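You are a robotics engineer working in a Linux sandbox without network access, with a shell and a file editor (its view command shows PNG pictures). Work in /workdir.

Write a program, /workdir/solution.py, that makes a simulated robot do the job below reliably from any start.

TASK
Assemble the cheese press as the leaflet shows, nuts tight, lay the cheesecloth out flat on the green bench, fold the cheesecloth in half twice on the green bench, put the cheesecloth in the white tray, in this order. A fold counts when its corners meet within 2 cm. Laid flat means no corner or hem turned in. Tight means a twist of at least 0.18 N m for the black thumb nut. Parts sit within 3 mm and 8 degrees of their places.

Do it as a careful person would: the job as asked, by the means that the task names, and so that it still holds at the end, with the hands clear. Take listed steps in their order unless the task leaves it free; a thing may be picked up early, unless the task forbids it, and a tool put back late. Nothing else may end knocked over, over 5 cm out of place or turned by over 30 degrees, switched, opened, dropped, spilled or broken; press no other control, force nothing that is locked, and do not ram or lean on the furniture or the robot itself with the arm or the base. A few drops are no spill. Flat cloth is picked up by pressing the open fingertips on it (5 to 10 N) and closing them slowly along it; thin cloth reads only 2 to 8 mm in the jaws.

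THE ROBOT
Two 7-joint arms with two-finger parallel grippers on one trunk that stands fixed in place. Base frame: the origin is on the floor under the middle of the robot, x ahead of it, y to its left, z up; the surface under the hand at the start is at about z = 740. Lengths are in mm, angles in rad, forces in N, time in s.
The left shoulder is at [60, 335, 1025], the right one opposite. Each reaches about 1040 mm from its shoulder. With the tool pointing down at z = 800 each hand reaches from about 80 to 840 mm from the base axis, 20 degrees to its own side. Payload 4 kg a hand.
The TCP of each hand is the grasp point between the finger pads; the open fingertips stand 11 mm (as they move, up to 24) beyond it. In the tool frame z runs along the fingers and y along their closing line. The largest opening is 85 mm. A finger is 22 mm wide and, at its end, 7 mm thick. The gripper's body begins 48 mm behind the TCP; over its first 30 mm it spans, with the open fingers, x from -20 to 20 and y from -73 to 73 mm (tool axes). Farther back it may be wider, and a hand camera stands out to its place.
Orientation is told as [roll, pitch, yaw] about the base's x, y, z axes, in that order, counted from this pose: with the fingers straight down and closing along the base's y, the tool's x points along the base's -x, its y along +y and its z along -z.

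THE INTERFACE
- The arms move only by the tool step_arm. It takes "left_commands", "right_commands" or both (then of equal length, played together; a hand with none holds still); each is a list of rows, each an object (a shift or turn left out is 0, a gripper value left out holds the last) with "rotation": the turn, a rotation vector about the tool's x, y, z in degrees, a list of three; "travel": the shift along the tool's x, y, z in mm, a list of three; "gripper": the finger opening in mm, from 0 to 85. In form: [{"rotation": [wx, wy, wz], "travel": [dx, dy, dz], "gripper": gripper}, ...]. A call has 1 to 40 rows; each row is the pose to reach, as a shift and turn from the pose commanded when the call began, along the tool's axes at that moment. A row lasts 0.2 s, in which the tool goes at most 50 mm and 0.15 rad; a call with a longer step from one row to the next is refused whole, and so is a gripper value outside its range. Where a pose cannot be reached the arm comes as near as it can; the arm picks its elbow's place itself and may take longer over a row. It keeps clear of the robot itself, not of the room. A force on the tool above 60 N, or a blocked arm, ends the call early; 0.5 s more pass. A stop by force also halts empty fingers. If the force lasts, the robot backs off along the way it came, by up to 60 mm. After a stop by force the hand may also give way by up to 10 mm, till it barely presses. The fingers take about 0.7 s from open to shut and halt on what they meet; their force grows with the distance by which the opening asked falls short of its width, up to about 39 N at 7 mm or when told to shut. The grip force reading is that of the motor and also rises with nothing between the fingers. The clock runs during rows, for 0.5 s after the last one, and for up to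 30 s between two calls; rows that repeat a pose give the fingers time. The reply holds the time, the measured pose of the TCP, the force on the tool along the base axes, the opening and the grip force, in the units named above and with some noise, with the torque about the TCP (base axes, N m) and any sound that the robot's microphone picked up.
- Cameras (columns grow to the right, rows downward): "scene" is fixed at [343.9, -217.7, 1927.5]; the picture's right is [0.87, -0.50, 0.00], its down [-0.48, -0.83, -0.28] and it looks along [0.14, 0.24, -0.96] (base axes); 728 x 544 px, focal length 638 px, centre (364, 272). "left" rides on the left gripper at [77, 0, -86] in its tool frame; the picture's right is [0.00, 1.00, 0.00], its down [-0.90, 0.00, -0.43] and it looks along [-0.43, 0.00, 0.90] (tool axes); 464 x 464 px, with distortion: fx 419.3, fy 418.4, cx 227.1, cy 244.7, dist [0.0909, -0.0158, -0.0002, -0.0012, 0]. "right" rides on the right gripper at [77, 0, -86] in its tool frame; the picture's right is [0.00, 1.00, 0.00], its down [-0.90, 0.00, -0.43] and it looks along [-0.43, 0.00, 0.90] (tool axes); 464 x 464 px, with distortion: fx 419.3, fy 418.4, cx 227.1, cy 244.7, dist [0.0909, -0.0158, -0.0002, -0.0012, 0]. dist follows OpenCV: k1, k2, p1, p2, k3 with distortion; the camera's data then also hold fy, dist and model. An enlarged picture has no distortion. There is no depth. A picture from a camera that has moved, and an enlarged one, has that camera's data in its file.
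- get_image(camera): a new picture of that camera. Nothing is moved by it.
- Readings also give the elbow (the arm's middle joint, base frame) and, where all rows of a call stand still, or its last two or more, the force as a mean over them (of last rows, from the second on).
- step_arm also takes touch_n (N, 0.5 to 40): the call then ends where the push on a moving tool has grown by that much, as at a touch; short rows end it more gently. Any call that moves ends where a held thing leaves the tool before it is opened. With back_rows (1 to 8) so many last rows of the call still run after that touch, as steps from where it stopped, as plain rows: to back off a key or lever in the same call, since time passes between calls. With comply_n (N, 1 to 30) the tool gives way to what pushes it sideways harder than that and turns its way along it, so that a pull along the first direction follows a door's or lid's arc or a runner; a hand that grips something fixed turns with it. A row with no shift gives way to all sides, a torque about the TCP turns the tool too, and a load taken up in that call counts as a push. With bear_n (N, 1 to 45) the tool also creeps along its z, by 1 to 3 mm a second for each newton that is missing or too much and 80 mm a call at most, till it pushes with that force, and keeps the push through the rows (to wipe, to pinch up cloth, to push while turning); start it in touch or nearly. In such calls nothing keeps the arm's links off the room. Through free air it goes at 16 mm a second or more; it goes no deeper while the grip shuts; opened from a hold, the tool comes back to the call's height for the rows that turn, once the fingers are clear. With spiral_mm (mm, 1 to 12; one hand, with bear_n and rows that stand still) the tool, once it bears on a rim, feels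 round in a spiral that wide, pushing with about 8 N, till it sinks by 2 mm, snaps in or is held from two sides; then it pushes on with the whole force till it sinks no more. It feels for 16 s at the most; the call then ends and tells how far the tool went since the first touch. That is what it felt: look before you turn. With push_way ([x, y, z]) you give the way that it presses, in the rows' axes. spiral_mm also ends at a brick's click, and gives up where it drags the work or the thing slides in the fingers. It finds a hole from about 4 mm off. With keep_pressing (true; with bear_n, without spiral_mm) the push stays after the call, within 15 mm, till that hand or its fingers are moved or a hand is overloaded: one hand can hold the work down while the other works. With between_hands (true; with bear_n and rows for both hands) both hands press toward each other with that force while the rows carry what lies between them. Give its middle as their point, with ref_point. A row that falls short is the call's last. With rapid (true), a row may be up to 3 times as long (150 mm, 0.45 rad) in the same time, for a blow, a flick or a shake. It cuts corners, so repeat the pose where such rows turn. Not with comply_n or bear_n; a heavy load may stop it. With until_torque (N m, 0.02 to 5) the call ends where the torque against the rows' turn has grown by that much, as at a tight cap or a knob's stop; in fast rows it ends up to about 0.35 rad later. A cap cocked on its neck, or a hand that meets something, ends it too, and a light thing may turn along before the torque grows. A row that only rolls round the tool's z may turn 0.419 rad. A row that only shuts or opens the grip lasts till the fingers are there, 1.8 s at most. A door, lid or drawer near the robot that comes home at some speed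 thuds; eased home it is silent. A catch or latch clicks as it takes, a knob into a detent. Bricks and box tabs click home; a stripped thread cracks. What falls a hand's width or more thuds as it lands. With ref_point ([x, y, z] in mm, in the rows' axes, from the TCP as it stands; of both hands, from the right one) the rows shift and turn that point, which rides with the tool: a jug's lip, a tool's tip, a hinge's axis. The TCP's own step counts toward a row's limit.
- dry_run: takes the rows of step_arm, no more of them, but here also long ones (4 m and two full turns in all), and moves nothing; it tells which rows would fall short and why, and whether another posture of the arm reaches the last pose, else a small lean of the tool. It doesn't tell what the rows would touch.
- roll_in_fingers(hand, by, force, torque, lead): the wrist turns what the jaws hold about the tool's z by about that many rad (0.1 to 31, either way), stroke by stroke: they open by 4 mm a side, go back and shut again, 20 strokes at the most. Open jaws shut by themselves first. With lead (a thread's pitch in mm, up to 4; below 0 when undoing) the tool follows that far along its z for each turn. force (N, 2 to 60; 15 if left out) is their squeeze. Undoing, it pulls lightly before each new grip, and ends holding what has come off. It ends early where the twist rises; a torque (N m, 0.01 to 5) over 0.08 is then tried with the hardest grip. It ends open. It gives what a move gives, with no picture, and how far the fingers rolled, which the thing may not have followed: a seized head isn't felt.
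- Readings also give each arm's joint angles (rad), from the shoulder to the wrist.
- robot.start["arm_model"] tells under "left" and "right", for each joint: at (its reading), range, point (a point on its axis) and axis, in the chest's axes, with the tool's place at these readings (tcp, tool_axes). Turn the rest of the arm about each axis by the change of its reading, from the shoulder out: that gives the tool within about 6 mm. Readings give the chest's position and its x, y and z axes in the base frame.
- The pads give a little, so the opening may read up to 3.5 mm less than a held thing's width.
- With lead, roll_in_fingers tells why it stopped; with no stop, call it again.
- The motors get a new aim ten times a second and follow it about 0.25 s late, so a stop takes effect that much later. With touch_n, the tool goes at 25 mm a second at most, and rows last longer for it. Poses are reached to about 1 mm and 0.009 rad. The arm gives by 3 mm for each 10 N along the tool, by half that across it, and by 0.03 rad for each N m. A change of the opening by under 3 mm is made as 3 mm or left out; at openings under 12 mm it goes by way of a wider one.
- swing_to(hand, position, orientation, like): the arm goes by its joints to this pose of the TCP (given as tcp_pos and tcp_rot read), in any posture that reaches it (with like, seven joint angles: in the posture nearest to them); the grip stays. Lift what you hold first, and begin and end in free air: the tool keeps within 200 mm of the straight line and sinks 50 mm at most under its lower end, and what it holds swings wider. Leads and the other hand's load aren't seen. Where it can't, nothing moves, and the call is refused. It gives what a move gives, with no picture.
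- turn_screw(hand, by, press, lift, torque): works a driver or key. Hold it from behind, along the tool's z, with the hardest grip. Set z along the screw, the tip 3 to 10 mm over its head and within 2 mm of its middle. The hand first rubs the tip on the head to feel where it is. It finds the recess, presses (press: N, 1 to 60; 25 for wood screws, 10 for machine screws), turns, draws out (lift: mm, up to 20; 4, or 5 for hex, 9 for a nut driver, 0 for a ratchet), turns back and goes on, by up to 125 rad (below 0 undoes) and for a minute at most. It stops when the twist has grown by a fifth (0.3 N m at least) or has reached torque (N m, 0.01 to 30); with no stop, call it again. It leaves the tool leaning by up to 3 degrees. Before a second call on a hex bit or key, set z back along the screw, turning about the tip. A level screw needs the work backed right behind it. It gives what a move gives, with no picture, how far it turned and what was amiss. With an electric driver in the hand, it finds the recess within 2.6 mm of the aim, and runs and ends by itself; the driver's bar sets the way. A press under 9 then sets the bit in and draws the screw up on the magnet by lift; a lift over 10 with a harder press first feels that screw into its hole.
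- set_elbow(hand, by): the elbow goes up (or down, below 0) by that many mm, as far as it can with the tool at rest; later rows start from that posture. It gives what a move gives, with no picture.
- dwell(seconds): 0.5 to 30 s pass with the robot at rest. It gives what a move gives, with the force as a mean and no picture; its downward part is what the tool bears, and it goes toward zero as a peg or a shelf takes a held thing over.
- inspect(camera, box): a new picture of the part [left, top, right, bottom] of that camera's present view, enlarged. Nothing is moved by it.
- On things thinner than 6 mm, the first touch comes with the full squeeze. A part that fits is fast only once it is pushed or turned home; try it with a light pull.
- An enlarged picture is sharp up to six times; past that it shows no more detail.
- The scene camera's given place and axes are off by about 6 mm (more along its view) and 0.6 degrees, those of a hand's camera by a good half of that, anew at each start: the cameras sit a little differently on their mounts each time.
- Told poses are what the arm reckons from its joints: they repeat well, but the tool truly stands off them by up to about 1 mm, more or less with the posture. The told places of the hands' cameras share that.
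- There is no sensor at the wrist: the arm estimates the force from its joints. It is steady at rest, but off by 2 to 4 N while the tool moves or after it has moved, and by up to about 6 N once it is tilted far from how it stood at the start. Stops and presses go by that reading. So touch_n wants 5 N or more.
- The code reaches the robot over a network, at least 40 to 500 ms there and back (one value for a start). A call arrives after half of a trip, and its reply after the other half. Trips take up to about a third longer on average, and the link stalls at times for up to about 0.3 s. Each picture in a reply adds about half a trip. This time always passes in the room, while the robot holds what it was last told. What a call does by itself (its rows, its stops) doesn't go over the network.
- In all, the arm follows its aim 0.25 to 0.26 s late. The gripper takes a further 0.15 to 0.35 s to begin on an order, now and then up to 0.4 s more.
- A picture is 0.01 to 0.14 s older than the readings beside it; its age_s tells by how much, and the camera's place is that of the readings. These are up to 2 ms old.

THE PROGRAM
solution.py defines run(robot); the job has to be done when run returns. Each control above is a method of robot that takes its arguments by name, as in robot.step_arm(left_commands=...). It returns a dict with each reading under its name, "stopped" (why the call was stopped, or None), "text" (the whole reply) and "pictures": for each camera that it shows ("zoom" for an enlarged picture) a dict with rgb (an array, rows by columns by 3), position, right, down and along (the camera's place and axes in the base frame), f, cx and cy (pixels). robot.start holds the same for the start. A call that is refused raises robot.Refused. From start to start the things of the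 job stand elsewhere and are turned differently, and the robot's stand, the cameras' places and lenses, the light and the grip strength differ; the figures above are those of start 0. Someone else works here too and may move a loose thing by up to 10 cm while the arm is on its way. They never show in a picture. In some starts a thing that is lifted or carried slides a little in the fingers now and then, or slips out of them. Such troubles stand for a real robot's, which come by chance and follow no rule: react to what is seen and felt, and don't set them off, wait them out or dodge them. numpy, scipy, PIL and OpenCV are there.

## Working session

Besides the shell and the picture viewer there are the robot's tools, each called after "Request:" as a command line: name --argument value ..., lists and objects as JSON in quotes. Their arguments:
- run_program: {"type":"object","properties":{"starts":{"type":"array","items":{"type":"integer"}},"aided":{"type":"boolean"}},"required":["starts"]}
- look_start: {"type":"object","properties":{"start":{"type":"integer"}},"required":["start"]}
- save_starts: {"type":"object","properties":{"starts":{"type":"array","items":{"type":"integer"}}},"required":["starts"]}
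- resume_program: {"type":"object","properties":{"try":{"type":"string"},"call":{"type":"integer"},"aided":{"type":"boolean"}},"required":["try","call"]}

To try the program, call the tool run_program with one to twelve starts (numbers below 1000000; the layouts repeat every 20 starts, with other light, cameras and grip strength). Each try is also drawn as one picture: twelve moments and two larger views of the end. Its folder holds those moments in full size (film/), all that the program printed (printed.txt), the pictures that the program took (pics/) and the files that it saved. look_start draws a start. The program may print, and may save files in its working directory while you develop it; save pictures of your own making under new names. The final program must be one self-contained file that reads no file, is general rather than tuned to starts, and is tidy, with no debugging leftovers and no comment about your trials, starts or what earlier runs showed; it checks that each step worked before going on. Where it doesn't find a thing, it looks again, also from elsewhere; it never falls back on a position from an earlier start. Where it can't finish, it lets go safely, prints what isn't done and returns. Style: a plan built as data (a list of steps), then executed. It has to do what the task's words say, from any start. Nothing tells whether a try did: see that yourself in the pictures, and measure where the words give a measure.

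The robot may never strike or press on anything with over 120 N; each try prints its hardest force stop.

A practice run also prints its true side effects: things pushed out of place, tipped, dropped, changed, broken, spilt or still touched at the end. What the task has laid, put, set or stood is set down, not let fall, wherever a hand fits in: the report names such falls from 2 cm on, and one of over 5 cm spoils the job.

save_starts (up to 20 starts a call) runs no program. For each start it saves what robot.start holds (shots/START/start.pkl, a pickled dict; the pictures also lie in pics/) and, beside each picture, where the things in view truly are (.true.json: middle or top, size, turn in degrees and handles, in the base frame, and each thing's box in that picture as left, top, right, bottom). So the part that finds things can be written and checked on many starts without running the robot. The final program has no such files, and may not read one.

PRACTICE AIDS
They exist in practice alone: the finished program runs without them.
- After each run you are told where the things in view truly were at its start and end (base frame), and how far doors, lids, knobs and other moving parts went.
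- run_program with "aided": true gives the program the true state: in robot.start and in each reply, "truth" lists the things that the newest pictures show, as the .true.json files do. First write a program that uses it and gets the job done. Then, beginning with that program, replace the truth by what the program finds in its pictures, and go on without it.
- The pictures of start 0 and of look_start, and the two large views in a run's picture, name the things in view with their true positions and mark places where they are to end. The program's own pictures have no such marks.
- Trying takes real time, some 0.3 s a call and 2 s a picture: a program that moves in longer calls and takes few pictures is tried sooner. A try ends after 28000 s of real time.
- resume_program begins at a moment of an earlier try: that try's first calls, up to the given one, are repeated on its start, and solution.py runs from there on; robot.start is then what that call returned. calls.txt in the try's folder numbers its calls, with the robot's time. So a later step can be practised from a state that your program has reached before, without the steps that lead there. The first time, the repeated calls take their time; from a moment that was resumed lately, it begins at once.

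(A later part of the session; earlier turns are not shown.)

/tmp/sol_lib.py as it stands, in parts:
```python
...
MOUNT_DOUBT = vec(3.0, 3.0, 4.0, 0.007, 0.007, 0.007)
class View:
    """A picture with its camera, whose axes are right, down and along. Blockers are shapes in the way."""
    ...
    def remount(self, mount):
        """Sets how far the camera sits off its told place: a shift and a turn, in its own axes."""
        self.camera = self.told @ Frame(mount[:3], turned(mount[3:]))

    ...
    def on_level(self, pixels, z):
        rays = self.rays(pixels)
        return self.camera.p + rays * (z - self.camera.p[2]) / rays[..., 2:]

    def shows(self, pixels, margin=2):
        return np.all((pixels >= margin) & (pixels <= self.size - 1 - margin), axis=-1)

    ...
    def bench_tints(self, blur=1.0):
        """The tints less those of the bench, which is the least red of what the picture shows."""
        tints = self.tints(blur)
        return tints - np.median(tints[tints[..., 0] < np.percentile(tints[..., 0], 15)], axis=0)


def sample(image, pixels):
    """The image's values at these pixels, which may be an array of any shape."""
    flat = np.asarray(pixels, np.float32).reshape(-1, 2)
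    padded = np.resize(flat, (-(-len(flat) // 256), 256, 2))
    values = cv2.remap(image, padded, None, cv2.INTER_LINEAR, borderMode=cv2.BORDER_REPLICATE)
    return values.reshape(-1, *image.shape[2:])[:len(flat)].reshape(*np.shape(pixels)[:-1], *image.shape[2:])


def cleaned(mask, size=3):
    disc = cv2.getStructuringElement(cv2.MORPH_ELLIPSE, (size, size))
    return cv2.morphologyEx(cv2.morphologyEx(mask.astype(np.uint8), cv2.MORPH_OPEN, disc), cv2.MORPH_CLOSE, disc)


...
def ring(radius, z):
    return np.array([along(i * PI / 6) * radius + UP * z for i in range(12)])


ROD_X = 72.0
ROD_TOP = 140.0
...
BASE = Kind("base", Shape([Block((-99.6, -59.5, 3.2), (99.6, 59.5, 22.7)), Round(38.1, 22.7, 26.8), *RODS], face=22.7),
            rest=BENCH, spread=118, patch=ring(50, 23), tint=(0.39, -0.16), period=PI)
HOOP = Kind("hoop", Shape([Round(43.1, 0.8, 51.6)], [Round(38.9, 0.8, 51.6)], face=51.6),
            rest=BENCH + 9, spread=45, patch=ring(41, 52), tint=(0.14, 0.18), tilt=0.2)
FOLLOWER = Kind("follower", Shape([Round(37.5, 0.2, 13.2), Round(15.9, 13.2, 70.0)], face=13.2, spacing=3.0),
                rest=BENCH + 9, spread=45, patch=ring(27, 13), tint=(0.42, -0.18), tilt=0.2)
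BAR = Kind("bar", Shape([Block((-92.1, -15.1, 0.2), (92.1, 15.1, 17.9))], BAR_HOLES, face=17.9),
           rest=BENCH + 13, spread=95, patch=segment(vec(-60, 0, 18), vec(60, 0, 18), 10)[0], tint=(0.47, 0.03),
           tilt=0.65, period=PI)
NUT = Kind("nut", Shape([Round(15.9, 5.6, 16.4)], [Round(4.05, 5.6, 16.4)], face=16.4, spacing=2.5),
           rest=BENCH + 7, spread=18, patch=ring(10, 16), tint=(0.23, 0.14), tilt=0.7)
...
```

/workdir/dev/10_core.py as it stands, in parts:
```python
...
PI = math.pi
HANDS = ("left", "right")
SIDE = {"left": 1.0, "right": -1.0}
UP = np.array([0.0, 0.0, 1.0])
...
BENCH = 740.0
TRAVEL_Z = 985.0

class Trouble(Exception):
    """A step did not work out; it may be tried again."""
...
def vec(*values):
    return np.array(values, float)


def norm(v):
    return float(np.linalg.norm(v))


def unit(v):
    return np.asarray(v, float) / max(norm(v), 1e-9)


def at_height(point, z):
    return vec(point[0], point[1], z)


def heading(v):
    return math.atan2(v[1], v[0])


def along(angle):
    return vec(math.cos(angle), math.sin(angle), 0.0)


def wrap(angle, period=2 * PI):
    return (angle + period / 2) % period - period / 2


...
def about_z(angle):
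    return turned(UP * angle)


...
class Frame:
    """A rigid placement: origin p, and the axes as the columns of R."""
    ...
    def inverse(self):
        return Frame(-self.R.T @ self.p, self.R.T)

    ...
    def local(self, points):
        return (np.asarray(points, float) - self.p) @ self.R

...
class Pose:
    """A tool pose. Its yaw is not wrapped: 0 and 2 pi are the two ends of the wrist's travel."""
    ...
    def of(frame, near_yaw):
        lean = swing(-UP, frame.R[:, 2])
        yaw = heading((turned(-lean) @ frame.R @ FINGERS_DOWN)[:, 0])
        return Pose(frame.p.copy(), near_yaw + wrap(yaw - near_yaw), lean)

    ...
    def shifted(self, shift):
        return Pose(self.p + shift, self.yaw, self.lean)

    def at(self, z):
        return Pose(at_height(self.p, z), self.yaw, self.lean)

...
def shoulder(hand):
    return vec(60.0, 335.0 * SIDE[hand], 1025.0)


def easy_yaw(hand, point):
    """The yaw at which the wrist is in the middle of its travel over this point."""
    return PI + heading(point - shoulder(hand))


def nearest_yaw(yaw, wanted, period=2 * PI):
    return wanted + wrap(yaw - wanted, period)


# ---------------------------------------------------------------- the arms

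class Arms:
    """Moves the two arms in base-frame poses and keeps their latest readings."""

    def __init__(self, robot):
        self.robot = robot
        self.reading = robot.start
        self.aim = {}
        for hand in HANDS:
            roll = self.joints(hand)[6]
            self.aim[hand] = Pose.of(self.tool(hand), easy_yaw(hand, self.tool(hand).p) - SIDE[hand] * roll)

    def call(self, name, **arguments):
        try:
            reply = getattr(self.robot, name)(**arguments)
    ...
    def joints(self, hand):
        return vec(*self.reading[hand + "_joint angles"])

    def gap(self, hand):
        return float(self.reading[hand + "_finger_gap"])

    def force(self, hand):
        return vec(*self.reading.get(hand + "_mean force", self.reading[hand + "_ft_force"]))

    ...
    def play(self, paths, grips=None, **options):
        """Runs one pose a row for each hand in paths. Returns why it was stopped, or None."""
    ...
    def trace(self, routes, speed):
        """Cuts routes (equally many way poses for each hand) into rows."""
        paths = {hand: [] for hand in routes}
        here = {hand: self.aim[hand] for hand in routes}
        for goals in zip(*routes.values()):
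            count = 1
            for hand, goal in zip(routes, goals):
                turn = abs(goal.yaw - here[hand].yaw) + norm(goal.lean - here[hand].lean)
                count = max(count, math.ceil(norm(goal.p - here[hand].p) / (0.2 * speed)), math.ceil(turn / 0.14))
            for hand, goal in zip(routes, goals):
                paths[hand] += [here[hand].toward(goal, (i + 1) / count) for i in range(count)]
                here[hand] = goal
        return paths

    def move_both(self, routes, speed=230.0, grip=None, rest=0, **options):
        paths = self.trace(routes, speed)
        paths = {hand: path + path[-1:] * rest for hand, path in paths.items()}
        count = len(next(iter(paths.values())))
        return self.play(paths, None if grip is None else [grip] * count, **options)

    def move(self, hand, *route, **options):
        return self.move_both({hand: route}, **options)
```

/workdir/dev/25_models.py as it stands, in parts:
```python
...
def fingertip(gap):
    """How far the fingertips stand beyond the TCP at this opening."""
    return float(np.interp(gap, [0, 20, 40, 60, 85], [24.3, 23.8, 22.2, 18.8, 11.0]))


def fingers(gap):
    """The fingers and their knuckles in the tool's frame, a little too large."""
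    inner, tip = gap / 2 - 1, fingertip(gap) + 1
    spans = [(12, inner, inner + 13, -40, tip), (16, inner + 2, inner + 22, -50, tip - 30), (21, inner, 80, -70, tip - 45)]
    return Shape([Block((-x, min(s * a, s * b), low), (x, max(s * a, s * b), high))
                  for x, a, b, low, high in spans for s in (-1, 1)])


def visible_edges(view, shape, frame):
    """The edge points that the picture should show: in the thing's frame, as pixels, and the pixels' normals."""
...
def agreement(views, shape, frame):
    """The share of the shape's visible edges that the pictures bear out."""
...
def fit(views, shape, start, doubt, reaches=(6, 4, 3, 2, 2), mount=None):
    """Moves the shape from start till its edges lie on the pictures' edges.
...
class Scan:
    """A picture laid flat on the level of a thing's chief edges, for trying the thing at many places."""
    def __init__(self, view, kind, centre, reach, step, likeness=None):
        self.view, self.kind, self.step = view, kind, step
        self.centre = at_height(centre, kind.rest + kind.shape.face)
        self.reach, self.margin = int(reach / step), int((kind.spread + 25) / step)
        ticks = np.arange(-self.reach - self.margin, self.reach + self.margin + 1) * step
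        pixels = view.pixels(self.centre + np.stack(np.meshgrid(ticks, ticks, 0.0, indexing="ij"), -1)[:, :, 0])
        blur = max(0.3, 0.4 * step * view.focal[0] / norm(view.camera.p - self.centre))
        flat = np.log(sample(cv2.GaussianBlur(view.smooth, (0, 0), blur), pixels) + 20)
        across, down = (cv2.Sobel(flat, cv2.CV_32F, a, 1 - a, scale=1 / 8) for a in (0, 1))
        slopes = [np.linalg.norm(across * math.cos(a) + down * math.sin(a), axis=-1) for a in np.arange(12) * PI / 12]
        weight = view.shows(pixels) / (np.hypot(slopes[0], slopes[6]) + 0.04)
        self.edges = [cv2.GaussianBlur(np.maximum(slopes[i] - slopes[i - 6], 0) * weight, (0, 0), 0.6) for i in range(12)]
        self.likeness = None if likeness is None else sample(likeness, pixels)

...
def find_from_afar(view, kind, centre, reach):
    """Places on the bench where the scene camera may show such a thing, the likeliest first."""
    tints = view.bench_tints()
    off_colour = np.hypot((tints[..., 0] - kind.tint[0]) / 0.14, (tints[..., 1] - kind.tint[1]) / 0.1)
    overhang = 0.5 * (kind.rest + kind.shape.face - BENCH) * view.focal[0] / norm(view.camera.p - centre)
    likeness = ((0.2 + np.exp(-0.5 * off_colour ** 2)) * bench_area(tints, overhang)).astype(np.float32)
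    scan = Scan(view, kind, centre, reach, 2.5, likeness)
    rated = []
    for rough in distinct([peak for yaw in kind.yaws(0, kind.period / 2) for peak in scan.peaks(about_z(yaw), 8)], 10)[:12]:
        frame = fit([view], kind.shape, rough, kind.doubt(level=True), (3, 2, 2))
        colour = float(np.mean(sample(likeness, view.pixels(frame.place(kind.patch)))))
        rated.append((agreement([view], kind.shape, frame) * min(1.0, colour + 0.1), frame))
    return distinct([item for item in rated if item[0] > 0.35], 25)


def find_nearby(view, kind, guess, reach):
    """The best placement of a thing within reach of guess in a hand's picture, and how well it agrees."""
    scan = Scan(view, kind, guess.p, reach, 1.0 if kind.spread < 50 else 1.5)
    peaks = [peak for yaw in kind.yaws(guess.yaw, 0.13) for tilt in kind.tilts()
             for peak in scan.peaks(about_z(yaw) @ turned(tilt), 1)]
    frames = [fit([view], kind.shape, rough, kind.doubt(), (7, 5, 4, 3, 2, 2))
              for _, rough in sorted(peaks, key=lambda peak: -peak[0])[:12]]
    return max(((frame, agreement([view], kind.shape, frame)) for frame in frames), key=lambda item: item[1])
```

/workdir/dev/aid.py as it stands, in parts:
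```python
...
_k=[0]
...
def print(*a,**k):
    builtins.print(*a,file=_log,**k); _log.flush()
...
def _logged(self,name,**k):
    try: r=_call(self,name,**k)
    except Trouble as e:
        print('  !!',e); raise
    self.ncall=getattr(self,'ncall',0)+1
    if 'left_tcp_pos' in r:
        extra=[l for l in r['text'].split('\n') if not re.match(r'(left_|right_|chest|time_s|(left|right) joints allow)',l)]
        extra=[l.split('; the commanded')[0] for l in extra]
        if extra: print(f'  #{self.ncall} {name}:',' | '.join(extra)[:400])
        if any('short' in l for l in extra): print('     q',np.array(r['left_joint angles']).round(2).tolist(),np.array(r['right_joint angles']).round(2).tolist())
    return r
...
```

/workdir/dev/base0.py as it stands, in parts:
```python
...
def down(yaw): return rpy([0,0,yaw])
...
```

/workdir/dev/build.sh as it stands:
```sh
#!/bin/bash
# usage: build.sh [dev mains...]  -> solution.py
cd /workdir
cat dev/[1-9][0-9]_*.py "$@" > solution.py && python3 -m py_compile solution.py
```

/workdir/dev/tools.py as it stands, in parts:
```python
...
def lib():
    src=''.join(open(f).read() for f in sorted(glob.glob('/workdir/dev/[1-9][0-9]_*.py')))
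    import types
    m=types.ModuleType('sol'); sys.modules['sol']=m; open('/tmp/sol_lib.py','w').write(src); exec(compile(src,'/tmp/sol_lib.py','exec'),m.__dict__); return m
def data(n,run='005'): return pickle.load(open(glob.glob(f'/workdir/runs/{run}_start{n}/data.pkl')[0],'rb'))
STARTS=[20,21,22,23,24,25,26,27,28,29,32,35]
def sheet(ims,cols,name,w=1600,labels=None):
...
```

```bash
cd /workdir; python3 - <<'E'
s=open('dev/10_core.py').read()
s=s.replace('''def nearest_yaw(yaw, wanted, period=2 * PI):
    return wanted + wrap(yaw - wanted, period)
''','''def nearest_yaw(yaw, wanted, period=2 * PI):
    return wanted + wrap(yaw - wanted, period)


def stretch(hand, pose):
    """How far the wrist is from the shoulder in this pose."""
    return norm(pose.p - 310 * pose.frame.R[:, 2] - shoulder(hand))


def within_reach(hand, pose):
    """The pose, leaning toward the shoulder or away from it as far as the arm needs."""
    inward = np.cross(UP, unit(at_height(shoulder(hand) - pose.p, 0)))
    way = inward if stretch(hand, pose) > 500 else -inward
    for angle in np.arange(0, 1.2, 0.02):
        leaning = Pose(pose.p, pose.yaw, pose.lean + way * angle)
        if 248 < stretch(hand, leaning) < 724:
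            break
    return leaning
''')
s+='''
    def grip(self, hand, opening):
        return self.play({hand: [self.aim[hand]] * 2}, [opening] * 2)

    def settle(self, hand, pose):
        """Goes to the pose and takes out what the readings show of the remaining error."""
        self.move(hand, pose, speed=100)
        for _ in range(3):
            tool, aim = Pose.of(self.tool(hand), pose.yaw), self.aim[hand]
            if norm((tool.p - pose.p)[:2]) < 0.3 and abs(tool.yaw - pose.yaw) < 0.003:
                return
            self.move(hand, Pose(aim.p + pose.p - tool.p, aim.yaw + pose.yaw - tool.yaw, aim.lean))

    def lower(self, hand, z, touch=7.0):
        """Feels its way straight down to z. Returns how far above z it ended."""
        self.move(hand, self.aim[hand].at(z), speed=25, touch_n=touch)
        return self.tool(hand).p[2] - z

    def crossing(self, hand, pose, height):
        """A route to the pose that goes up to this height, across and down."""
        here = self.aim[hand]
        top = [here.at(max(here.p[2], height)), pose.at(max(pose.p[2], height))]
        return [within_reach(hand, way) for way in top] + [pose]

    def travel(self, hand, pose, height=TRAVEL_Z, **options):
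        stopped = self.move(hand, *self.crossing(hand, pose, height), **options)
        if stopped and norm(self.tool(hand).p - pose.p) > 8:
            raise Trouble(f"the {hand} hand did not get through: {stopped}")

    def park(self, **options):
        """Takes both arms out of the scene camera's way."""
        spots = {hand: Pose(vec(270, 560 * SIDE[hand], 1100), PI + 0.7 * SIDE[hand]) for hand in HANDS}
        routes = {hand: self.crossing(hand, spot, TRAVEL_Z) for hand, spot in spots.items()
                  if norm(self.aim[hand].p - spot.p) > 5}
        if routes:
            self.move_both(routes, **options)
'''
s=s.replace("TRAVEL_Z = 985.0","TRAVEL_Z = 975.0")
s=s.replace('''            for hand, goal in zip(routes, goals):
                turn = abs(goal.yaw - here[hand].yaw) + norm(goal.lean - here[hand].lean)
''','''            for hand, goal in zip(routes, goals):
                turn = abs(goal.yaw - here[hand].yaw) + norm(goal.lean - here[hand].lean)
''')
open('dev/10_core.py','w').write(s)
s=open('dev/25_models.py').read()
s=s.replace("self.centre = at_height(centre, kind.rest + kind.shape.face)","self.centre = centre + UP * kind.shape.face")
s=s.replace("scan = Scan(view, kind, centre, reach, 2.5, likeness)","scan = Scan(view, kind, at_height(centre, kind.rest), reach, 2.5, likeness)")
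s=s.replace("    return max(((frame, agreement([view], kind.shape, frame)) for frame in frames), key=lambda item: item[1])",
"    rated = [(frame, agreement([view], kind.shape, frame)) for frame in frames]\n    return max(rated, key=lambda item: item[1] - 0.4 * min(item[0].tilt, 0.1))")
open('dev/25_models.py','w').write(s)
E
cat > dev/35_job.py <<'E'


# ---------------------------------------------------------------- what the robot knows

class Job:
    """The arms, the cameras and what has been found so far."""

    def __init__(self, robot):
        self.arms = Arms(robot)
        self.scene = View(robot.start["pictures"]["scene"])
        self.mounts = {camera: np.zeros(6) for camera in ("scene", *HANDS)}
        self.landmarks = []
        self.overview = None
        self.base = None
        self.fitted = []
        self.carried = None

    def look(self, hand):
        picture = self.arms.call("get_image", camera=hand)["pictures"][hand]
        return View(picture, self.mounts[hand], [(fingers(self.arms.gap(hand)), self.arms.tool(hand))])

    def zoom(self, centre, half_x, half_y):
        """An enlarged scene picture of this part of the bench."""
        corners = [at_height(centre, BENCH + 20) + vec(a * half_x, b * half_y, 0) for a in (-1, 1) for b in (-1, 1)]
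        pixels = self.scene.pixels(np.array(corners))
        box = np.clip([*pixels.min(0), *pixels.max(0)], 0, [*self.scene.size] * 2)
        reply = self.arms.call("inspect", camera="scene", box=[int(value) for value in box])
        return View(reply["pictures"]["zoom"], self.mounts["scene"])

    def survey(self):
        """Parks the arms and takes a picture of the whole bench."""
        self.arms.park()
        self.overview = View(self.arms.call("get_image", camera="scene")["pictures"]["scene"], self.mounts["scene"])
        return self.overview

    def add_landmark(self, seen, true):
        """Corrects the scene camera by a point that it showed at seen and a hand's camera at true."""
        self.scene.remount(self.mounts["scene"])
        self.landmarks.append((self.scene.pixels(seen), true))
        pixels, points = (np.array(part) for part in zip(*self.landmarks))

        def misses(mount):
            self.scene.remount(mount)
            return np.r_[(self.scene.pixels(points) - pixels).ravel() / 0.7, mount / (2 * MOUNT_DOUBT)]

        self.mounts["scene"] = least_squares(misses, np.zeros(6), x_scale=MOUNT_DOUBT, loss="soft_l1").x
        self.scene.remount(self.mounts["scene"])

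    def free_spot(self, footprint):
        """A level frame on bare bench in the left hand's easy reach, with room for these (x, radius) discs."""
        step = 5.0
        ground = np.stack(np.meshgrid(np.arange(200, 850, step), np.arange(-250, 600, step), BENCH, indexing="ij"), -1)[:, :, 0]
        pixels = self.overview.pixels(ground)
        tints = sample(self.overview.bench_tints(2.0), pixels)
        bare = (tints[..., 0] < 0.17) & (np.abs(tints[..., 1] + 0.02) < 0.1) & self.overview.shows(pixels)
        room = ndimage.distance_transform_edt(np.pad(cleaned(bare), 1))[1:-1, 1:-1] * step
        distance = np.linalg.norm((ground - shoulder("left"))[..., :2], axis=-1)
        awkward = 0.5 * np.maximum(np.abs(distance - 470) - 170, 0) + 0.01 * distance
        choices = []
        for yaw in np.arange(12) * PI / 12:
            spare = np.min([ndimage.shift(room, -along(yaw)[:2] * x / step, order=0) - radius for x, radius in footprint], axis=0)
            rating = np.minimum(spare, 20) - awkward
            choices.append((rating.max(), ground.reshape(-1, 3)[rating.argmax()], yaw))
        _, place, yaw = max(choices, key=lambda choice: choice[0])
        return Frame(place, about_z(yaw))
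E
cat > dev/40_press.py <<'E'


# ---------------------------------------------------------------- the press: finding things

@dataclass
class Part:
    """A part of the press and how it is handled. Heights are counted from its underside.

    The fingers close on width, aside from its axis, with their tips at the height tips. In the base's frame
    it meets its guide at the height mouth and ends at the height seat. It may hang askew in the hand by slack.
    """
    kind: Kind
    width: float
    aside: float
    tips: float
    mouth: float
    seat: float
    slack: float
    footprint: tuple

    @property
    def opening(self):
        return self.width + 20


HOOP_PART = Part(HOOP, width=4.3, aside=41, tips=29, mouth=29, seat=23, slack=0.06, footprint=((0, 55),))
FOLLOWER_PART = Part(FOLLOWER, width=32, aside=0, tips=45, mouth=75, seat=29, slack=0.06, footprint=((0, 50),))
BAR_PART = Part(BAR, width=30, aside=0, tips=2, mouth=ROD_TOP, seat=99, slack=0.05,
                footprint=((-80, 25), (-45, 25), (0, 42), (45, 25), (80, 25)))
NUT_PART = Part(NUT, width=32, aside=0, tips=5, mouth=ROD_TOP, seat=124, slack=0.12, footprint=((0, 42),))
PRESS_AREA = vec(500, 270, BENCH), 340


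def over(point, height, yaw=None):
    """The left hand's pose above a point."""
    yaw = easy_yaw("left", point) if yaw is None else yaw
    return within_reach("left", Pose(at_height(point, height), yaw))


def look_from(job, pose, **options):
    job.arms.travel("left", pose, **options)
    return job.look("left")


def with_press(job, view):
    """Tells the view which parts already stand on the base."""
    view.blockers += [(part.kind.shape, job.base @ Frame(vec(x, 0, part.seat))) for part, x in job.fitted]
    return view


def sight_base(job, view, slack=1.0):
    """Corrects the base's place by this picture. Returns whether it shows the base there."""
    frame = fit([view], BASE.shape, job.base, vec(slack, slack, 0.1, 1e-4, 1e-4, slack / 120), (4 + 3 * slack, 5, 4, 3, 2, 2))
    found = agreement([view], BASE.shape, frame) > 0.5
    if found:
        job.base = Frame(at_height(frame.p, BENCH), about_z(frame.yaw))
    return found


def find_base(job):
    """Finds the base from afar and then from above. The first time, this also calibrates the cameras."""
    for seen in find_from_afar(job.survey(), BASE, *PRESS_AREA)[:2]:
        centre = easy_yaw("left", seen.p)
        view = look_from(job, over(seen.p + along(centre) * -20, 965))
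        frame, rating = find_nearby(view, BASE, seen, 45)
        if rating < 0.35:
            continue
        if job.base is None:
            views = [view] + [look_from(job, over(frame.p - along(yaw) * 20, height, yaw), height=945)
                              for yaw, height in ((centre + 2.1, 945), (centre - 2.1, 965))]
            frame = fit(views, BASE.shape, frame, vec(8, 8, 0.3, 1e-3, 1e-3, 0.1), (14, 10, 6, 4, 3, 2, 2), job.mounts["left"])
            if agreement(views, BASE.shape, frame) < 0.55:
                job.mounts["left"][:] = 0
                continue
            for x in (-ROD_X, ROD_X):
                job.add_landmark(seen.place(vec(x, 0, 23)), frame.place(vec(x, 0, 23)))
        elif wrap(frame.yaw - job.base.yaw) ** 2 > (PI / 2) ** 2:
            frame = frame @ Frame(np.zeros(3), about_z(PI))
        job.base = frame
        return
    raise Trouble("the base was not found")


def inspect_press(job, x=0.0):
    """A picture of the press from above the place x, with the base's place checked."""
    for _ in range(2):
        spot = job.base.place(vec(x, 0, 0))
        yaw = nearest_yaw(job.base.yaw + PI / 2, easy_yaw("left", spot), PI)
        view = with_press(job, look_from(job, over(spot + along(yaw) * -15, 960, yaw), height=950))
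        if sight_base(job, view, slack=3.0):
            return view
        find_base(job)
    raise Trouble("the base cannot be made out")


def grasp_for(part, frame):
    """The pose in which the left hand takes a part that lies at frame."""
    axis = frame.R[:, 2]
    yaw = easy_yaw("left", frame.p)
    if part.kind.period:
        yaw = nearest_yaw(frame.yaw, yaw, PI)
    elif frame.tilt > part.slack:
        yaw = nearest_yaw(heading(axis), yaw, PI)
    pinched = frame.p + axis * (part.tips + 6) + along(yaw + PI / 2) * part.aside
    return within_reach("left", Pose(pinched + UP * (fingertip(part.width) - 6), yaw))


def home_in(job, part, guess):
    """Follows a part with the hand's camera till the hand stands over its grasp. Returns its frame, or None."""
    frame, last = guess, None
    for _ in range(4):
        grasp = grasp_for(part, frame)
        if last is not None and norm((grasp.p - last.p)[:2]) < 5 and abs(grasp.yaw - last.yaw) < 0.25:
            return frame
        height = grasp.p[2] + 45 + part.kind.spread
        view = look_from(job, over(grasp.p - along(grasp.yaw) * 0.2 * part.kind.spread, height, grasp.yaw),
                         height=TRAVEL_Z if last is None else height, grip=85)
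        frame, rating = find_nearby(view, part.kind, frame, 30)
        if rating < 0.5:
            return None
        last = grasp
    return frame


def find_part(job, part):
    """Finds a loose part and leaves the left hand above it."""
    for seen in find_from_afar(job.survey(), part.kind, *PRESS_AREA)[:4]:
        if job.fitted and np.all(np.abs(job.base.local(seen.p)[:2]) < (140, 45)):
            continue
        frame = home_in(job, part, seen)
        if frame is not None:
            top = UP * part.kind.shape.face
            if frame.tilt < part.slack and norm((frame.p - seen.p)[:2]) < 12:
                job.add_landmark(job.scene.on_level(job.scene.pixels(seen.place(top)), frame.place(top)[2]), frame.place(top))
            return frame
    raise Trouble(f"no loose {part.kind.name} was found")


# ---------------------------------------------------------------- the press: putting parts in place

def take(job, part, frame):
    """Picks the part up, and notes where it sits in the tool's frame."""
    arms = job.arms
    grasp = grasp_for(part, frame)
    arms.move("left", grasp.shifted(UP * 45), grasp.shifted(UP * 30), grip=part.opening)
    short = arms.lower("left", grasp.p[2])
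    if short > 7:
        raise Trouble(f"something is in the way of the fingers at the {part.kind.name}")
    if short > 1.5:
        arms.move("left", arms.aim["left"].shifted(UP * 2))
    arms.grip("left", 0)
    if not part.width - 3.5 < arms.gap("left") < part.width + 7:
        raise Trouble(f"the fingers missed the {part.kind.name}")
    job.carried = part, arms.tool("left").inverse() @ frame
    if arms.move("left", arms.aim["left"].shifted(UP * 30), speed=80) or arms.gap("left") < part.width - 3.5:
        raise Trouble(f"the {part.kind.name} slipped")


def let_go(job, part):
    job.arms.grip("left", part.opening)
    job.carried = None
    job.arms.move("left", within_reach("left", job.arms.aim["left"].shifted(UP * 45)), speed=120)


def pose_for(held, target):
    """The left hand's pose that brings the part, held so, to target."""
    return Pose.of(target @ held.inverse(), easy_yaw("left", target.p))


def upright(held):
    """The frame of a round part, turned about its own axis so that its x lies along the tool's."""
    axis = held.R[:, 2]
    ahead = unit(vec(-1, 0, 0) + axis * axis[0])
    return Frame(held.p, np.column_stack([ahead, np.cross(axis, ahead), axis]))


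def set_down(job):
    """Stands the carried part on a free spot of the bench. Returns about where it is then."""
    part, held = job.carried
    spot = job.free_spot(part.footprint)
    yaw = nearest_yaw(spot.yaw, easy_yaw("left", spot.p), PI)
    held = upright(held)
    level = pose_for(held, Frame(spot.p, about_z(yaw)))
    pose = Pose(level.p, yaw, level.lean * min(1.0, 0.2 / max(norm(level.lean), 0.2)))
    pose = within_reach("left", pose.shifted(spot.p - (pose.frame @ held).p))
    job.arms.travel("left", pose.shifted(UP * 22))
    job.arms.lower("left", pose.p[2] - 4, touch=6)
    let_go(job, part)
    return Frame(spot.p, about_z(yaw))


def fetch(job, part, frame=None):
    """Gets the part square into the hand. One that lies tilted or awkwardly is first stood on the bench."""
    for _ in range(3):
        frame = frame or find_part(job, part)
        take(job, part, frame)
        if job.carried[1].tilt < part.slack:
            return
        frame = home_in(job, part, set_down(job))
    raise Trouble(f"the {part.kind.name} does not lie level")


def sight_held(job, view):
    """Measures how the carried part sits in the hand now."""
    part, held = job.carried
    tool = job.arms.tool("left")
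    tilt = 0.015 if part is NUT_PART else 0.05
    doubt = vec(2, 2, 1.5, tilt, tilt, 0.02 if part.kind.period else 1e-3)
    frames = [fit([view], part.kind.shape, tool @ Frame(held.p + vec(x, 0, z), held.R), doubt, (12, 9, 6, 4, 3, 2, 2))
              for x, z in ((0, 0), (3, 0), (-3, 0), (0, 4))]
    ratings = [agreement([view], part.kind.shape, frame) - 0.005 * norm(tool.local(frame.p) - held.p) for frame in frames]
    frame = frames[int(np.argmax(ratings))]
    job.carried = part, upright(tool.inverse() @ frame)
    view.blockers.append((part.kind.shape, frame))
    if max(ratings) < 0.35 or job.carried[1].tilt > 2 * part.slack:
        raise Trouble(f"the {part.kind.name} has shifted in the fingers")


def insert(job, part, x):
    """Lowers the carried part onto its seat at the place x along the base, and lets go."""
    arms = job.arms

    def pose_at(height):
        place = job.base.place(vec(x, 0, height))
        yaw = nearest_yaw(job.base.yaw + (PI / 2 if part is NUT_PART else 0), easy_yaw("left", place), PI)
        return pose_for(upright(job.carried[1]), Frame(place, about_z(yaw)))

    for attempt in range(2):
        view = look_from(job, within_reach("left", pose_at(part.mouth + 25)), height=pose_at(ROD_TOP + 25).p[2])
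        sight_held(job, view)
        if sight_base(job, with_press(job, view)):
            break
        if attempt:
            raise Trouble("the base cannot be made out")
        find_base(job)
    arms.settle("left", pose_at(part.mouth + 5))
    floor = pose_at(part.seat).p[2]
    if arms.lower("left", floor - 4) > 7.5:
        arms.play({"left": [arms.aim["left"]] * 2}, bear_n=10, spiral_mm=4)
        if arms.lower("left", floor - 4, touch=9) > 14:
            arms.move("left", pose_at(part.mouth + 10), speed=60)
            raise Trouble(f"the {part.kind.name} does not go in")
    let_go(job, part)


def check_seat(job, part, x):
    """Looks at the part's seat. Returns the part's frame if it is near it, and whether it sits right."""
    view = inspect_press(job, x)
    seat = job.base @ Frame(vec(x, 0, part.seat))
    level = fit([view], part.kind.shape, seat, vec(1.5, 1.5, 2, 0.01, 0.01, 0.01 if part.kind.period else 1e-3))
    frame, rating = find_nearby(view, part.kind, seat, 25)
    if agreement([view], part.kind.shape, level) > max(0.45, rating - 0.06):
        frame = level
    elif rating < 0.5:
        return None, False
    off = seat.local(frame.p)
    return frame, norm(off[:2]) < 2.7 and abs(off[2]) < 3.5 and frame.tilt < 0.06


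def install(job, part, x=0.0):
    """Puts a part on the press and checks that it sits there."""
    frame = None
    for _ in range(3):
        if job.carried is None:
            fetch(job, part, frame)
        insert(job, part, x)
        frame, seated = check_seat(job, part, x)
        if seated:
            job.fitted.append((part, x))
            return
    raise Trouble(f"the {part.kind.name} does not sit right")
E
cat > dev/trace.py <<'E'
import functools,traceback,time
def fmt(v):
    if isinstance(v,Frame): return f"F{v.p.round(1)}y{math.degrees(v.yaw):.1f}t{math.degrees(v.tilt):.1f}"
    if isinstance(v,Pose): return f"P{v.p.round(1)}y{v.yaw:.2f}l{norm(v.lean):.2f}"
    if isinstance(v,(Part,)): return v.kind.name
    if isinstance(v,Kind): return v.name
    if isinstance(v,(float,np.floating)): return f'{v:.2f}'
    if isinstance(v,(tuple,list)): return '('+', '.join(fmt(x) for x in v[:4])+')'
    if isinstance(v,(Job,View,Arms,dict)): return '.'
    return str(v)[:60]
J=[None]
def save(name,im):
    _k[0]+=1; Image.fromarray(im).save(f's{_k[0]:03d}_{name}.jpg',quality=90)
def draw(name,view,items):
    im=cv2.resize(view.rgb,None,fx=1.5,fy=1.5,interpolation=cv2.INTER_CUBIC)
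    for shape,fr in items:
        for u in visible_edges(view,shape,fr)[1]: cv2.circle(im,(int(((u[0]+.5)*1.5-.5)*16),int(((u[1]+.5)*1.5-.5)*16)),20,(0,255,255),-1,cv2.LINE_AA,4)
    save(name,im)
def traced(name,after=None,owner=None,quiet=False):
    f=getattr(owner,name) if owner else globals()[name]
    @functools.wraps(f)
    def w(*a,**k):
        try: r=f(*a,**k)
        except Trouble as e:
            print(f'{name} TROUBLE {e}'); raise
        x=after(r,*a,**k) if after else ''
        if not quiet: print(f"[{J[0].arms.reading['time_s']:.0f}s #{J[0].arms.ncall}] {name}({','.join(fmt(v) for v in a if fmt(v)!='.')}) -> {fmt(r)} {x or ''}")
        return r
    setattr(owner,name,w) if owner else globals().__setitem__(name,w)
_init=Job.__init__
def _i(self,robot): _init(self,robot); J[0]=self; self.arms.ncall=0
Job.__init__=_i
def _keep(name,o):
    if os.environ.get('KEEP','1')=='1': pickle.dump(o,open(f'k{_k[0]:03d}_{name}.pkl','wb'))
_look=Job.look
def _lk(self,hand):
    v=_look(self,hand); return v
traced('find_nearby',lambda r,v,k,*a: draw('near_'+k.name,v,[(k.shape,r[0])]))
traced('find_from_afar')
traced('sight_base',lambda r,j,v,**k: (draw('base',v,[(BASE.shape,j.base)]), f'{fmt(j.base)} a={agreement([v],BASE.shape,j.base):.2f}')[1])
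def _sh(r,j,v):
    b=v.blockers.pop(); draw('held',v,[b]); a=agreement([v],*b); v.blockers.append(b); return f'{fmt(j.carried[1])} axis{np.degrees(j.carried[1].R[:2,2])} a={a:.2f}'
traced('sight_held',_sh)
traced('find_base',lambda r,j: f"{fmt(j.base)} mount {j.mounts['left'][:3]} {np.degrees(j.mounts['left'][3:]).round(2).tolist()}")
traced('take',lambda r,j,*a: f"held {fmt(j.carried[1])} gap {j.arms.gap('left')}")
traced('set_down'); traced('check_seat',lambda r,j,p,x: r[0] is not None and f'off {(j.base@Frame(vec(x,0,p.seat))).local(r[0].p)}')
traced('lower',lambda r,a,h,*x,**k:f'{a.tool(h).p}',Arms); traced('settle',lambda r,a,h,p:f'err {a.tool(h).p-p.p}',Arms)
E
python3 - <<'E'
s=open('/workdir/dev/aid.py').read()
s=s.replace("        extra=[l.split('; the commanded')[0] for l in extra]\n","        extra=[l.split('; the commanded')[0] for l in extra if 'as much as was asked' not in l and not l.startswith('picture')]\n")
open('/workdir/dev/aid.py','w').write(s)
E
cat > dev/main_p3.py <<'E'
def stroke(g,angle,step,**k):
    P=g.aim['left']; n=math.ceil(angle/step); y0=Pose.of(g.tool('left'),P.yaw).yaw
    st=g.play({'left':[Pose(P.p-UP*1.25*a/(2*PI),P.yaw-a,P.lean) for a in np.arange(1,n+1)*angle/n]},**k)
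    got=y0-Pose.of(g.tool('left'),P.yaw-(angle/2 if st else angle)).yaw
    if st: g.aim['left'].yaw=y0-got
    print(f"  stroke {angle:.2f} got {got:.2f} t {g.reading['time_s']} p {g.tool('left').p} F {g.force('left')} T {g.reading['left_ft_torque']} q7 {g.joints('left')[6]} gap {g.gap('left')}",(st or '')[:70]); return got,st
def wind(job,x,z,total,limit,step=.4,**k):
    g=job.arms; done=0; rod=job.base.place(vec(x,0,0))
    g.travel('left',Pose(at_height(rod,BENCH+z+5+23),easy_yaw('left',rod)),height=940,grip=46); q=g.joints('left')[6]; y0=g.aim['left'].yaw+q+2.6
    while done<total-.05:
        P=Pose(at_height(rod,BENCH+z+5+23-1.25*done/(2*PI)),g.aim['left'].yaw); n=max(1,math.ceil(abs(y0-P.yaw)/.41))
        g.play({'left':[P]*2+[Pose(P.p,P.yaw+(y0-P.yaw)*(i+1)/n) for i in range(n)]},[44]*(n+2)); g.settle('left',Pose(P.p,y0)); g.grip('left',0); print('  shut T',g.reading['left_ft_torque'],g.force('left'))
        got,st=stroke(g,min(5.2,total-done),step,until_torque=limit,**k); done+=got
        if st: break
    return done
def run(robot):
  job=Job(robot); g=job.arms
  try:
    find_base(job)
    for p in (HOOP_PART,FOLLOWER_PART,BAR_PART): install(job,p)
    for x in (-ROD_X,ROD_X): install(job,NUT_PART,x)
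    print('CALL',g.ncall)
    for x,total in ((-ROD_X,32),(ROD_X,60)):
        d=wind(job,x,124,total,.15); print('wound',d)
        if x>0:
            for i in range(8):
                if g.joints('left')[6]>2.8: break
                stroke(g,.15,.05,bear_n=15)
        let_go(job,NUT_PART); check_seat(job,NUT_PART,x)
  except Trouble as e: print('END',e)
E
dev/build.sh dev/aid.py dev/trace.py dev/main_p3.py; cat > /tmp/t6.py <<'E'
import sys; sys.path.insert(0,'/workdir/dev')
from tools import *
S=lib(); ims=[]
for n in STARTS:
    D=data(n); j=S.Job.__new__(S.Job); j.overview=S.View(D['scene']); im=j.overview.rgb.copy()
    for p,c in ((S.BAR_PART,(255,0,0)),(S.HOOP_PART,(0,0,255))):
        f=j.free_spot(p.footprint)
        for x,r in p.footprint: cv2.polylines(im,[j.overview.pixels(f.place(S.ring(r,0)+[x,0,0])).astype(np.int32)],True,c,2)
    ims.append(im)
sheet(ims,4,'a',1600)
E
python3 /tmp/t6.py
```

```text
(no output)
```

View /workdir/v/a.png

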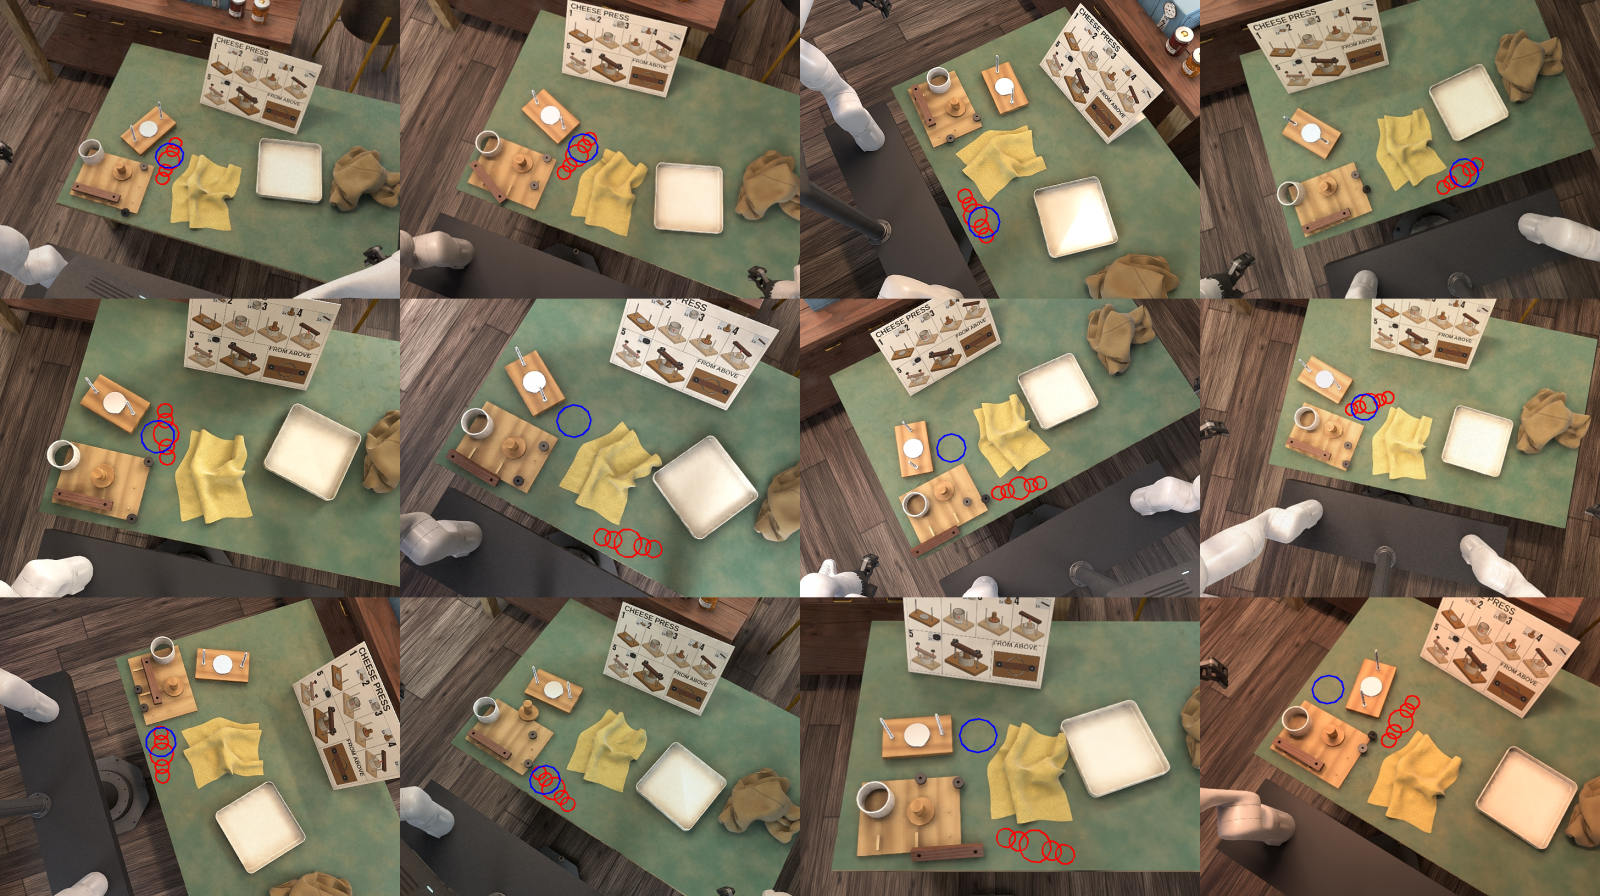

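```bash
cd /workdir; python3 - <<'E'
s=open('dev/40_press.py').read()
i=s.index('def grasp_for'); j=s.index('def home_in')
s=s[:i]+'''def elbow_room(job, pose, opening):
    """The least distance of the hand from the base's rods, and of its fingers from the loose nuts."""
    def flat(points):
        return pose.frame.local(np.array([at_height(point, pose.p[2]) for point in points]).reshape(-1, 3))[:, :2]

    hand = [((77, 0), 34), ((0, 0), 48), ((0, 48), 30), ((0, -48), 30)]
    rods = flat([job.base.place(vec(x, 0, 0)) for x in (-ROD_X, ROD_X)])
    room = [norm(rod - centre) - radius for rod in rods for centre, radius in hand]
    nuts = [nut for nut in flat([nut.p for nut in job.loose_nuts]) if norm(nut) > 22]
    return min(room + [norm(nut - (0, side * (opening / 2 + 4))) - 24 for nut in nuts for side in (-1, 1)])


def grasp_for(job, part, frame):
    """The pose in which the left hand takes a part that lies at frame."""
    axis, easy = frame.R[:, 2], easy_yaw("left", frame.p)
    if part.kind.period:
        choices = [(frame.yaw + turn, shift) for turn in (0, PI) for shift in (0, -30, 30)]
    elif frame.tilt > part.slack:
        choices = [(heading(axis) + turn, 0) for turn in (0, PI)]
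    else:
        choices = [(easy + turn * PI / 6, 0) for turn in range(-4, 5)]
    rated = []
    for yaw, shift in choices:
        pinched = frame.place(vec(shift, 0, part.tips + 6)) + along(yaw + PI / 2) * part.aside
        pose = Pose(pinched + UP * (fingertip(part.width) - 6), nearest_yaw(yaw, easy))
        twist = abs(pose.yaw - easy)
        rated.append((min(elbow_room(job, pose, part.opening), 6) - twist - 0.2 * abs(shift) - 100 * (twist > 2.6), pose))
    return within_reach("left", max(rated, key=lambda item: item[0])[1])


'''+s[j:]
s=s.replace("grasp_for(part, frame)","grasp_for(job, part, frame)")
s=s.replace('''    for seen in find_from_afar(job.survey(), part.kind, *PRESS_AREA)[:4]:
        if job.fitted and np.all(np.abs(job.base.local(seen.p)[:2]) < (140, 45)):
            continue
''','''    def loose(kind):
        found = find_from_afar(job.overview, kind, *PRESS_AREA)
        taken = [job.scene.pixels(job.base.place(vec(x, 0, other.seat + other.kind.shape.face))) for other, x in job.fitted]
        return [frame for frame in found
                if all(norm(job.scene.pixels(frame.place(UP * kind.shape.face)) - pixel) > 9 for pixel in taken)]

    job.survey()
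    job.loose_nuts = loose(NUT)[:2]
    for seen in loose(part.kind)[:4]:
''')
open('dev/40_press.py','w').write(s)
s=open('dev/35_job.py').read()
s=s.replace("        self.fitted = []\n","        self.fitted = []\n        self.loose_nuts = []\n")
s=s.replace("        choices = []\n","""        for x in (-ROD_X, ROD_X):
            awkward += np.maximum(125 - np.linalg.norm(ground - self.base.place(vec(x, 0, 0)), axis=-1), 0)
        choices = []
""")
open('dev/35_job.py','w').write(s)
E
dev/build.sh dev/aid.py dev/trace.py dev/main_p3.py
```

```text
(no output)
```

Request:
run_program --starts '[40,45,49,56]'

```text
start 40: the program ran to its end; ended at 108 s after 46 calls; force stops 0; side effects: none; picture: runs/019_start40/film.png
truly, at the start (base frame, mm): cheese press base middle [691.0, 265.0, 810.0], turned 153.0 degrees; cheese hoop middle [528.0, 439.0, 774.0], turned -159.0 degrees; wooden follower middle [490.0, 300.0, 784.0], turned -90.0 degrees; press bar middle [380.0, 360.0, 766.0], turned -90.0 degrees; black thumb nut middle [342.0, 231.0, 753.0], turned 102.0 degrees; black thumb nut middle [532.0, 227.0, 757.0], turned 11.0 degrees; cheesecloth middle [504.0, -19.0, 748.0], its own corners [[641.0, -134.0, 741.0], [645.0, 66.0, 741.0], [355.0, 63.0, 741.0], [389.0, -156.0, 742.0]], 61% lying open; green bench top [713.0, -120.0, 740.0], turned -90.0 degrees; cloth tray top [678.0, -311.0, 744.0], turned -81.0 degrees; press parts board middle [450.0, 325.0, 748.0], turned -90.0 degrees; white tray middle [678.0, -311.0, 755.0], turned -81.0 degrees
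truly, at the end (base frame, mm): cheese press base middle [691.0, 265.0, 810.0], turned 153.0 degrees; cheese hoop middle [692.0, 265.0, 789.0], turned 155.0 degrees; wooden follower middle [487.0, 307.0, 784.0], turned -80.0 degrees; press bar middle [380.0, 360.0, 766.0], turned -90.0 degrees; black thumb nut middle [342.0, 231.0, 753.0], turned 102.0 degrees; black thumb nut middle [532.0, 227.0, 757.0], turned 11.0 degrees; cheesecloth middle [504.0, -19.0, 748.0], its own corners [[641.0, -134.0, 741.0], [645.0, 66.0, 741.0], [355.0, 63.0, 741.0], [389.0, -156.0, 742.0]], 61% lying open; green bench top [713.0, -120.0, 740.0], turned -90.0 degrees; cloth tray top [678.0, -311.0, 744.0], turned -81.0 degrees; press parts board middle [450.0, 325.0, 748.0], turned -90.0 degrees

start 45: the program ran to its end; ended at 68 s after 33 calls; force stops 0; side effects: none; picture: runs/019_start45/film.png
truly, at the start (base frame, mm): cheese press base middle [585.0, 391.0, 810.0], turned 58.0 degrees; cheese hoop middle [377.0, 476.0, 775.0], turned -125.0 degrees; wooden follower middle [366.0, 340.0, 784.0], turned -63.0 degrees; press bar middle [250.0, 420.0, 755.0], turned 87.0 degrees; black thumb nut middle [412.0, 258.0, 757.0], turned -5.0 degrees; black thumb nut middle [280.0, 273.0, 758.0], turned 130.0 degrees; cheesecloth middle [446.0, 37.0, 751.0], its own corners [[536.0, -101.0, 741.0], [606.0, 75.0, 741.0], [325.0, 157.0, 741.0], [305.0, -64.0, 741.0]], 57% lying open; green bench top [613.0, -70.0, 740.0], turned -90.0 degrees; cloth tray top [532.0, -245.0, 744.0], turned -118.0 degrees; press parts board middle [359.0, 368.0, 748.0], turned -90.0 degrees; white tray middle [532.0, -245.0, 755.0], turned -118.0 degrees
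truly, at the end (base frame, mm): cheese press base middle [585.0, 391.0, 810.0], turned 58.0 degrees; cheese hoop middle [585.0, 391.0, 789.0], turned -89.0 degrees; wooden follower middle [385.0, 395.0, 784.0], turned -57.0 degrees; press bar middle [250.0, 420.0, 755.0], turned 87.0 degrees; black thumb nut middle [412.0, 258.0, 757.0], turned -5.0 degrees; black thumb nut middle [280.0, 273.0, 758.0], turned 130.0 degrees; cheesecloth middle [446.0, 37.0, 751.0], its own corners [[536.0, -101.0, 741.0], [606.0, 75.0, 741.0], [325.0, 157.0, 741.0], [305.0, -64.0, 741.0]], 57% lying open; green bench top [613.0, -70.0, 740.0], turned -90.0 degrees; cloth tray top [532.0, -245.0, 744.0], turned -118.0 degrees; press parts board middle [359.0, 368.0, 748.0], turned -90.0 degrees

start 49: the program ran to its end; ended at 358 s after 185 calls; force stops 0; side effects: none; picture: runs/019_start49/film.png
truly, at the start (base frame, mm): cheese press base middle [694.0, 291.0, 810.0], turned -84.0 degrees; cheese hoop middle [481.0, 450.0, 775.0], turned -41.0 degrees; wooden follower middle [569.0, 319.0, 781.0], turned -85.0 degrees; press bar middle [380.0, 360.0, 766.0], turned -90.0 degrees; black thumb nut middle [396.0, 196.0, 757.0], turned -101.0 degrees; black thumb nut middle [497.0, 249.0, 757.0], turned -93.0 degrees; cheesecloth middle [608.0, -14.0, 750.0], its own corners [[738.0, -99.0, 741.0], [752.0, 70.0, 741.0], [458.0, 71.0, 741.0], [495.0, -148.0, 741.0]], 59% lying open; green bench top [713.0, -120.0, 740.0], turned -90.0 degrees; cloth tray top [625.0, -311.0, 744.0], turned -99.0 degrees; press parts board middle [450.0, 325.0, 748.0], turned -90.0 degrees; white tray middle [625.0, -311.0, 755.0], turned -99.0 degrees
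truly, at the end (base frame, mm): cheese press base middle [696.0, 283.0, 810.0], turned -84.0 degrees; cheese hoop middle [696.0, 283.0, 789.0], turned -140.0 degrees; wooden follower middle [697.0, 283.0, 804.0], turned -132.0 degrees; press bar middle [696.0, 282.0, 848.0], turned 96.0 degrees; black thumb nut middle [704.0, 211.0, 871.0], turned -61.0 degrees; black thumb nut middle [688.0, 354.0, 872.0], turned -119.0 degrees; cheesecloth middle [608.0, -14.0, 750.0], its own corners [[738.0, -99.0, 741.0], [752.0, 70.0, 741.0], [458.0, 71.0, 741.0], [495.0, -148.0, 741.0]], 59% lying open; green bench top [713.0, -120.0, 740.0], turned -90.0 degrees; cloth tray top [625.0, -311.0, 744.0], turned -99.0 degrees; press parts board middle [450.0, 325.0, 748.0], turned -90.0 degrees; cheese press leaflet middle [988.0, -24.0, 873.0], turned -84.0 degrees

start 56: the program ran to its end; ended at 362 s after 163 calls; force stops 0; side effects: none; picture: runs/019_start56/film.png
truly, at the start (base frame, mm): cheese press base middle [620.0, 285.0, 810.0], turned -95.0 degrees; cheese hoop middle [362.0, 386.0, 775.0], turned -10.0 degrees; wooden follower middle [378.0, 273.0, 784.0], turned -89.0 degrees; press bar middle [267.0, 331.0, 766.0], turned -89.0 degrees; black thumb nut middle [274.0, 191.0, 757.0], turned -89.0 degrees; black thumb nut middle [386.0, 178.0, 757.0], turned 67.0 degrees; cheesecloth middle [482.0, 20.0, 748.0], its own corners [[615.0, -100.0, 741.0], [625.0, 99.0, 741.0], [332.0, 100.0, 741.0], [369.0, -115.0, 741.0]], 59% lying open; green bench top [613.0, -120.0, 740.0], turned -90.0 degrees; cloth tray top [455.0, -320.0, 744.0], turned -83.0 degrees; press parts board middle [338.0, 298.0, 748.0], turned -89.0 degrees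; white tray middle [455.0, -320.0, 755.0], turned -83.0 degrees
truly, at the end (base frame, mm): cheese press base middle [626.0, 292.0, 810.0], turned -88.0 degrees; cheese hoop middle [627.0, 291.0, 789.0], turned -108.0 degrees; wooden follower middle [627.0, 292.0, 804.0], turned -166.0 degrees; press bar middle [627.0, 291.0, 848.0], turned -88.0 degrees; black thumb nut middle [628.0, 220.0, 872.0], turned -79.0 degrees; black thumb nut middle [624.0, 364.0, 869.0], turned -61.0 degrees; cheesecloth middle [482.0, 20.0, 748.0], its own corners [[615.0, -100.0, 741.0], [625.0, 99.0, 741.0], [332.0, 100.0, 741.0], [369.0, -115.0, 741.0]], 59% lying open; green bench top [613.0, -120.0, 740.0], turned -90.0 degrees; cloth tray top [455.0, -320.0, 744.0], turned -83.0 degrees; press parts board middle [338.0, 298.0, 748.0], turned -89.0 degrees; cheese press leaflet middle [896.0, 90.0, 873.0], turned -92.0 degrees
```

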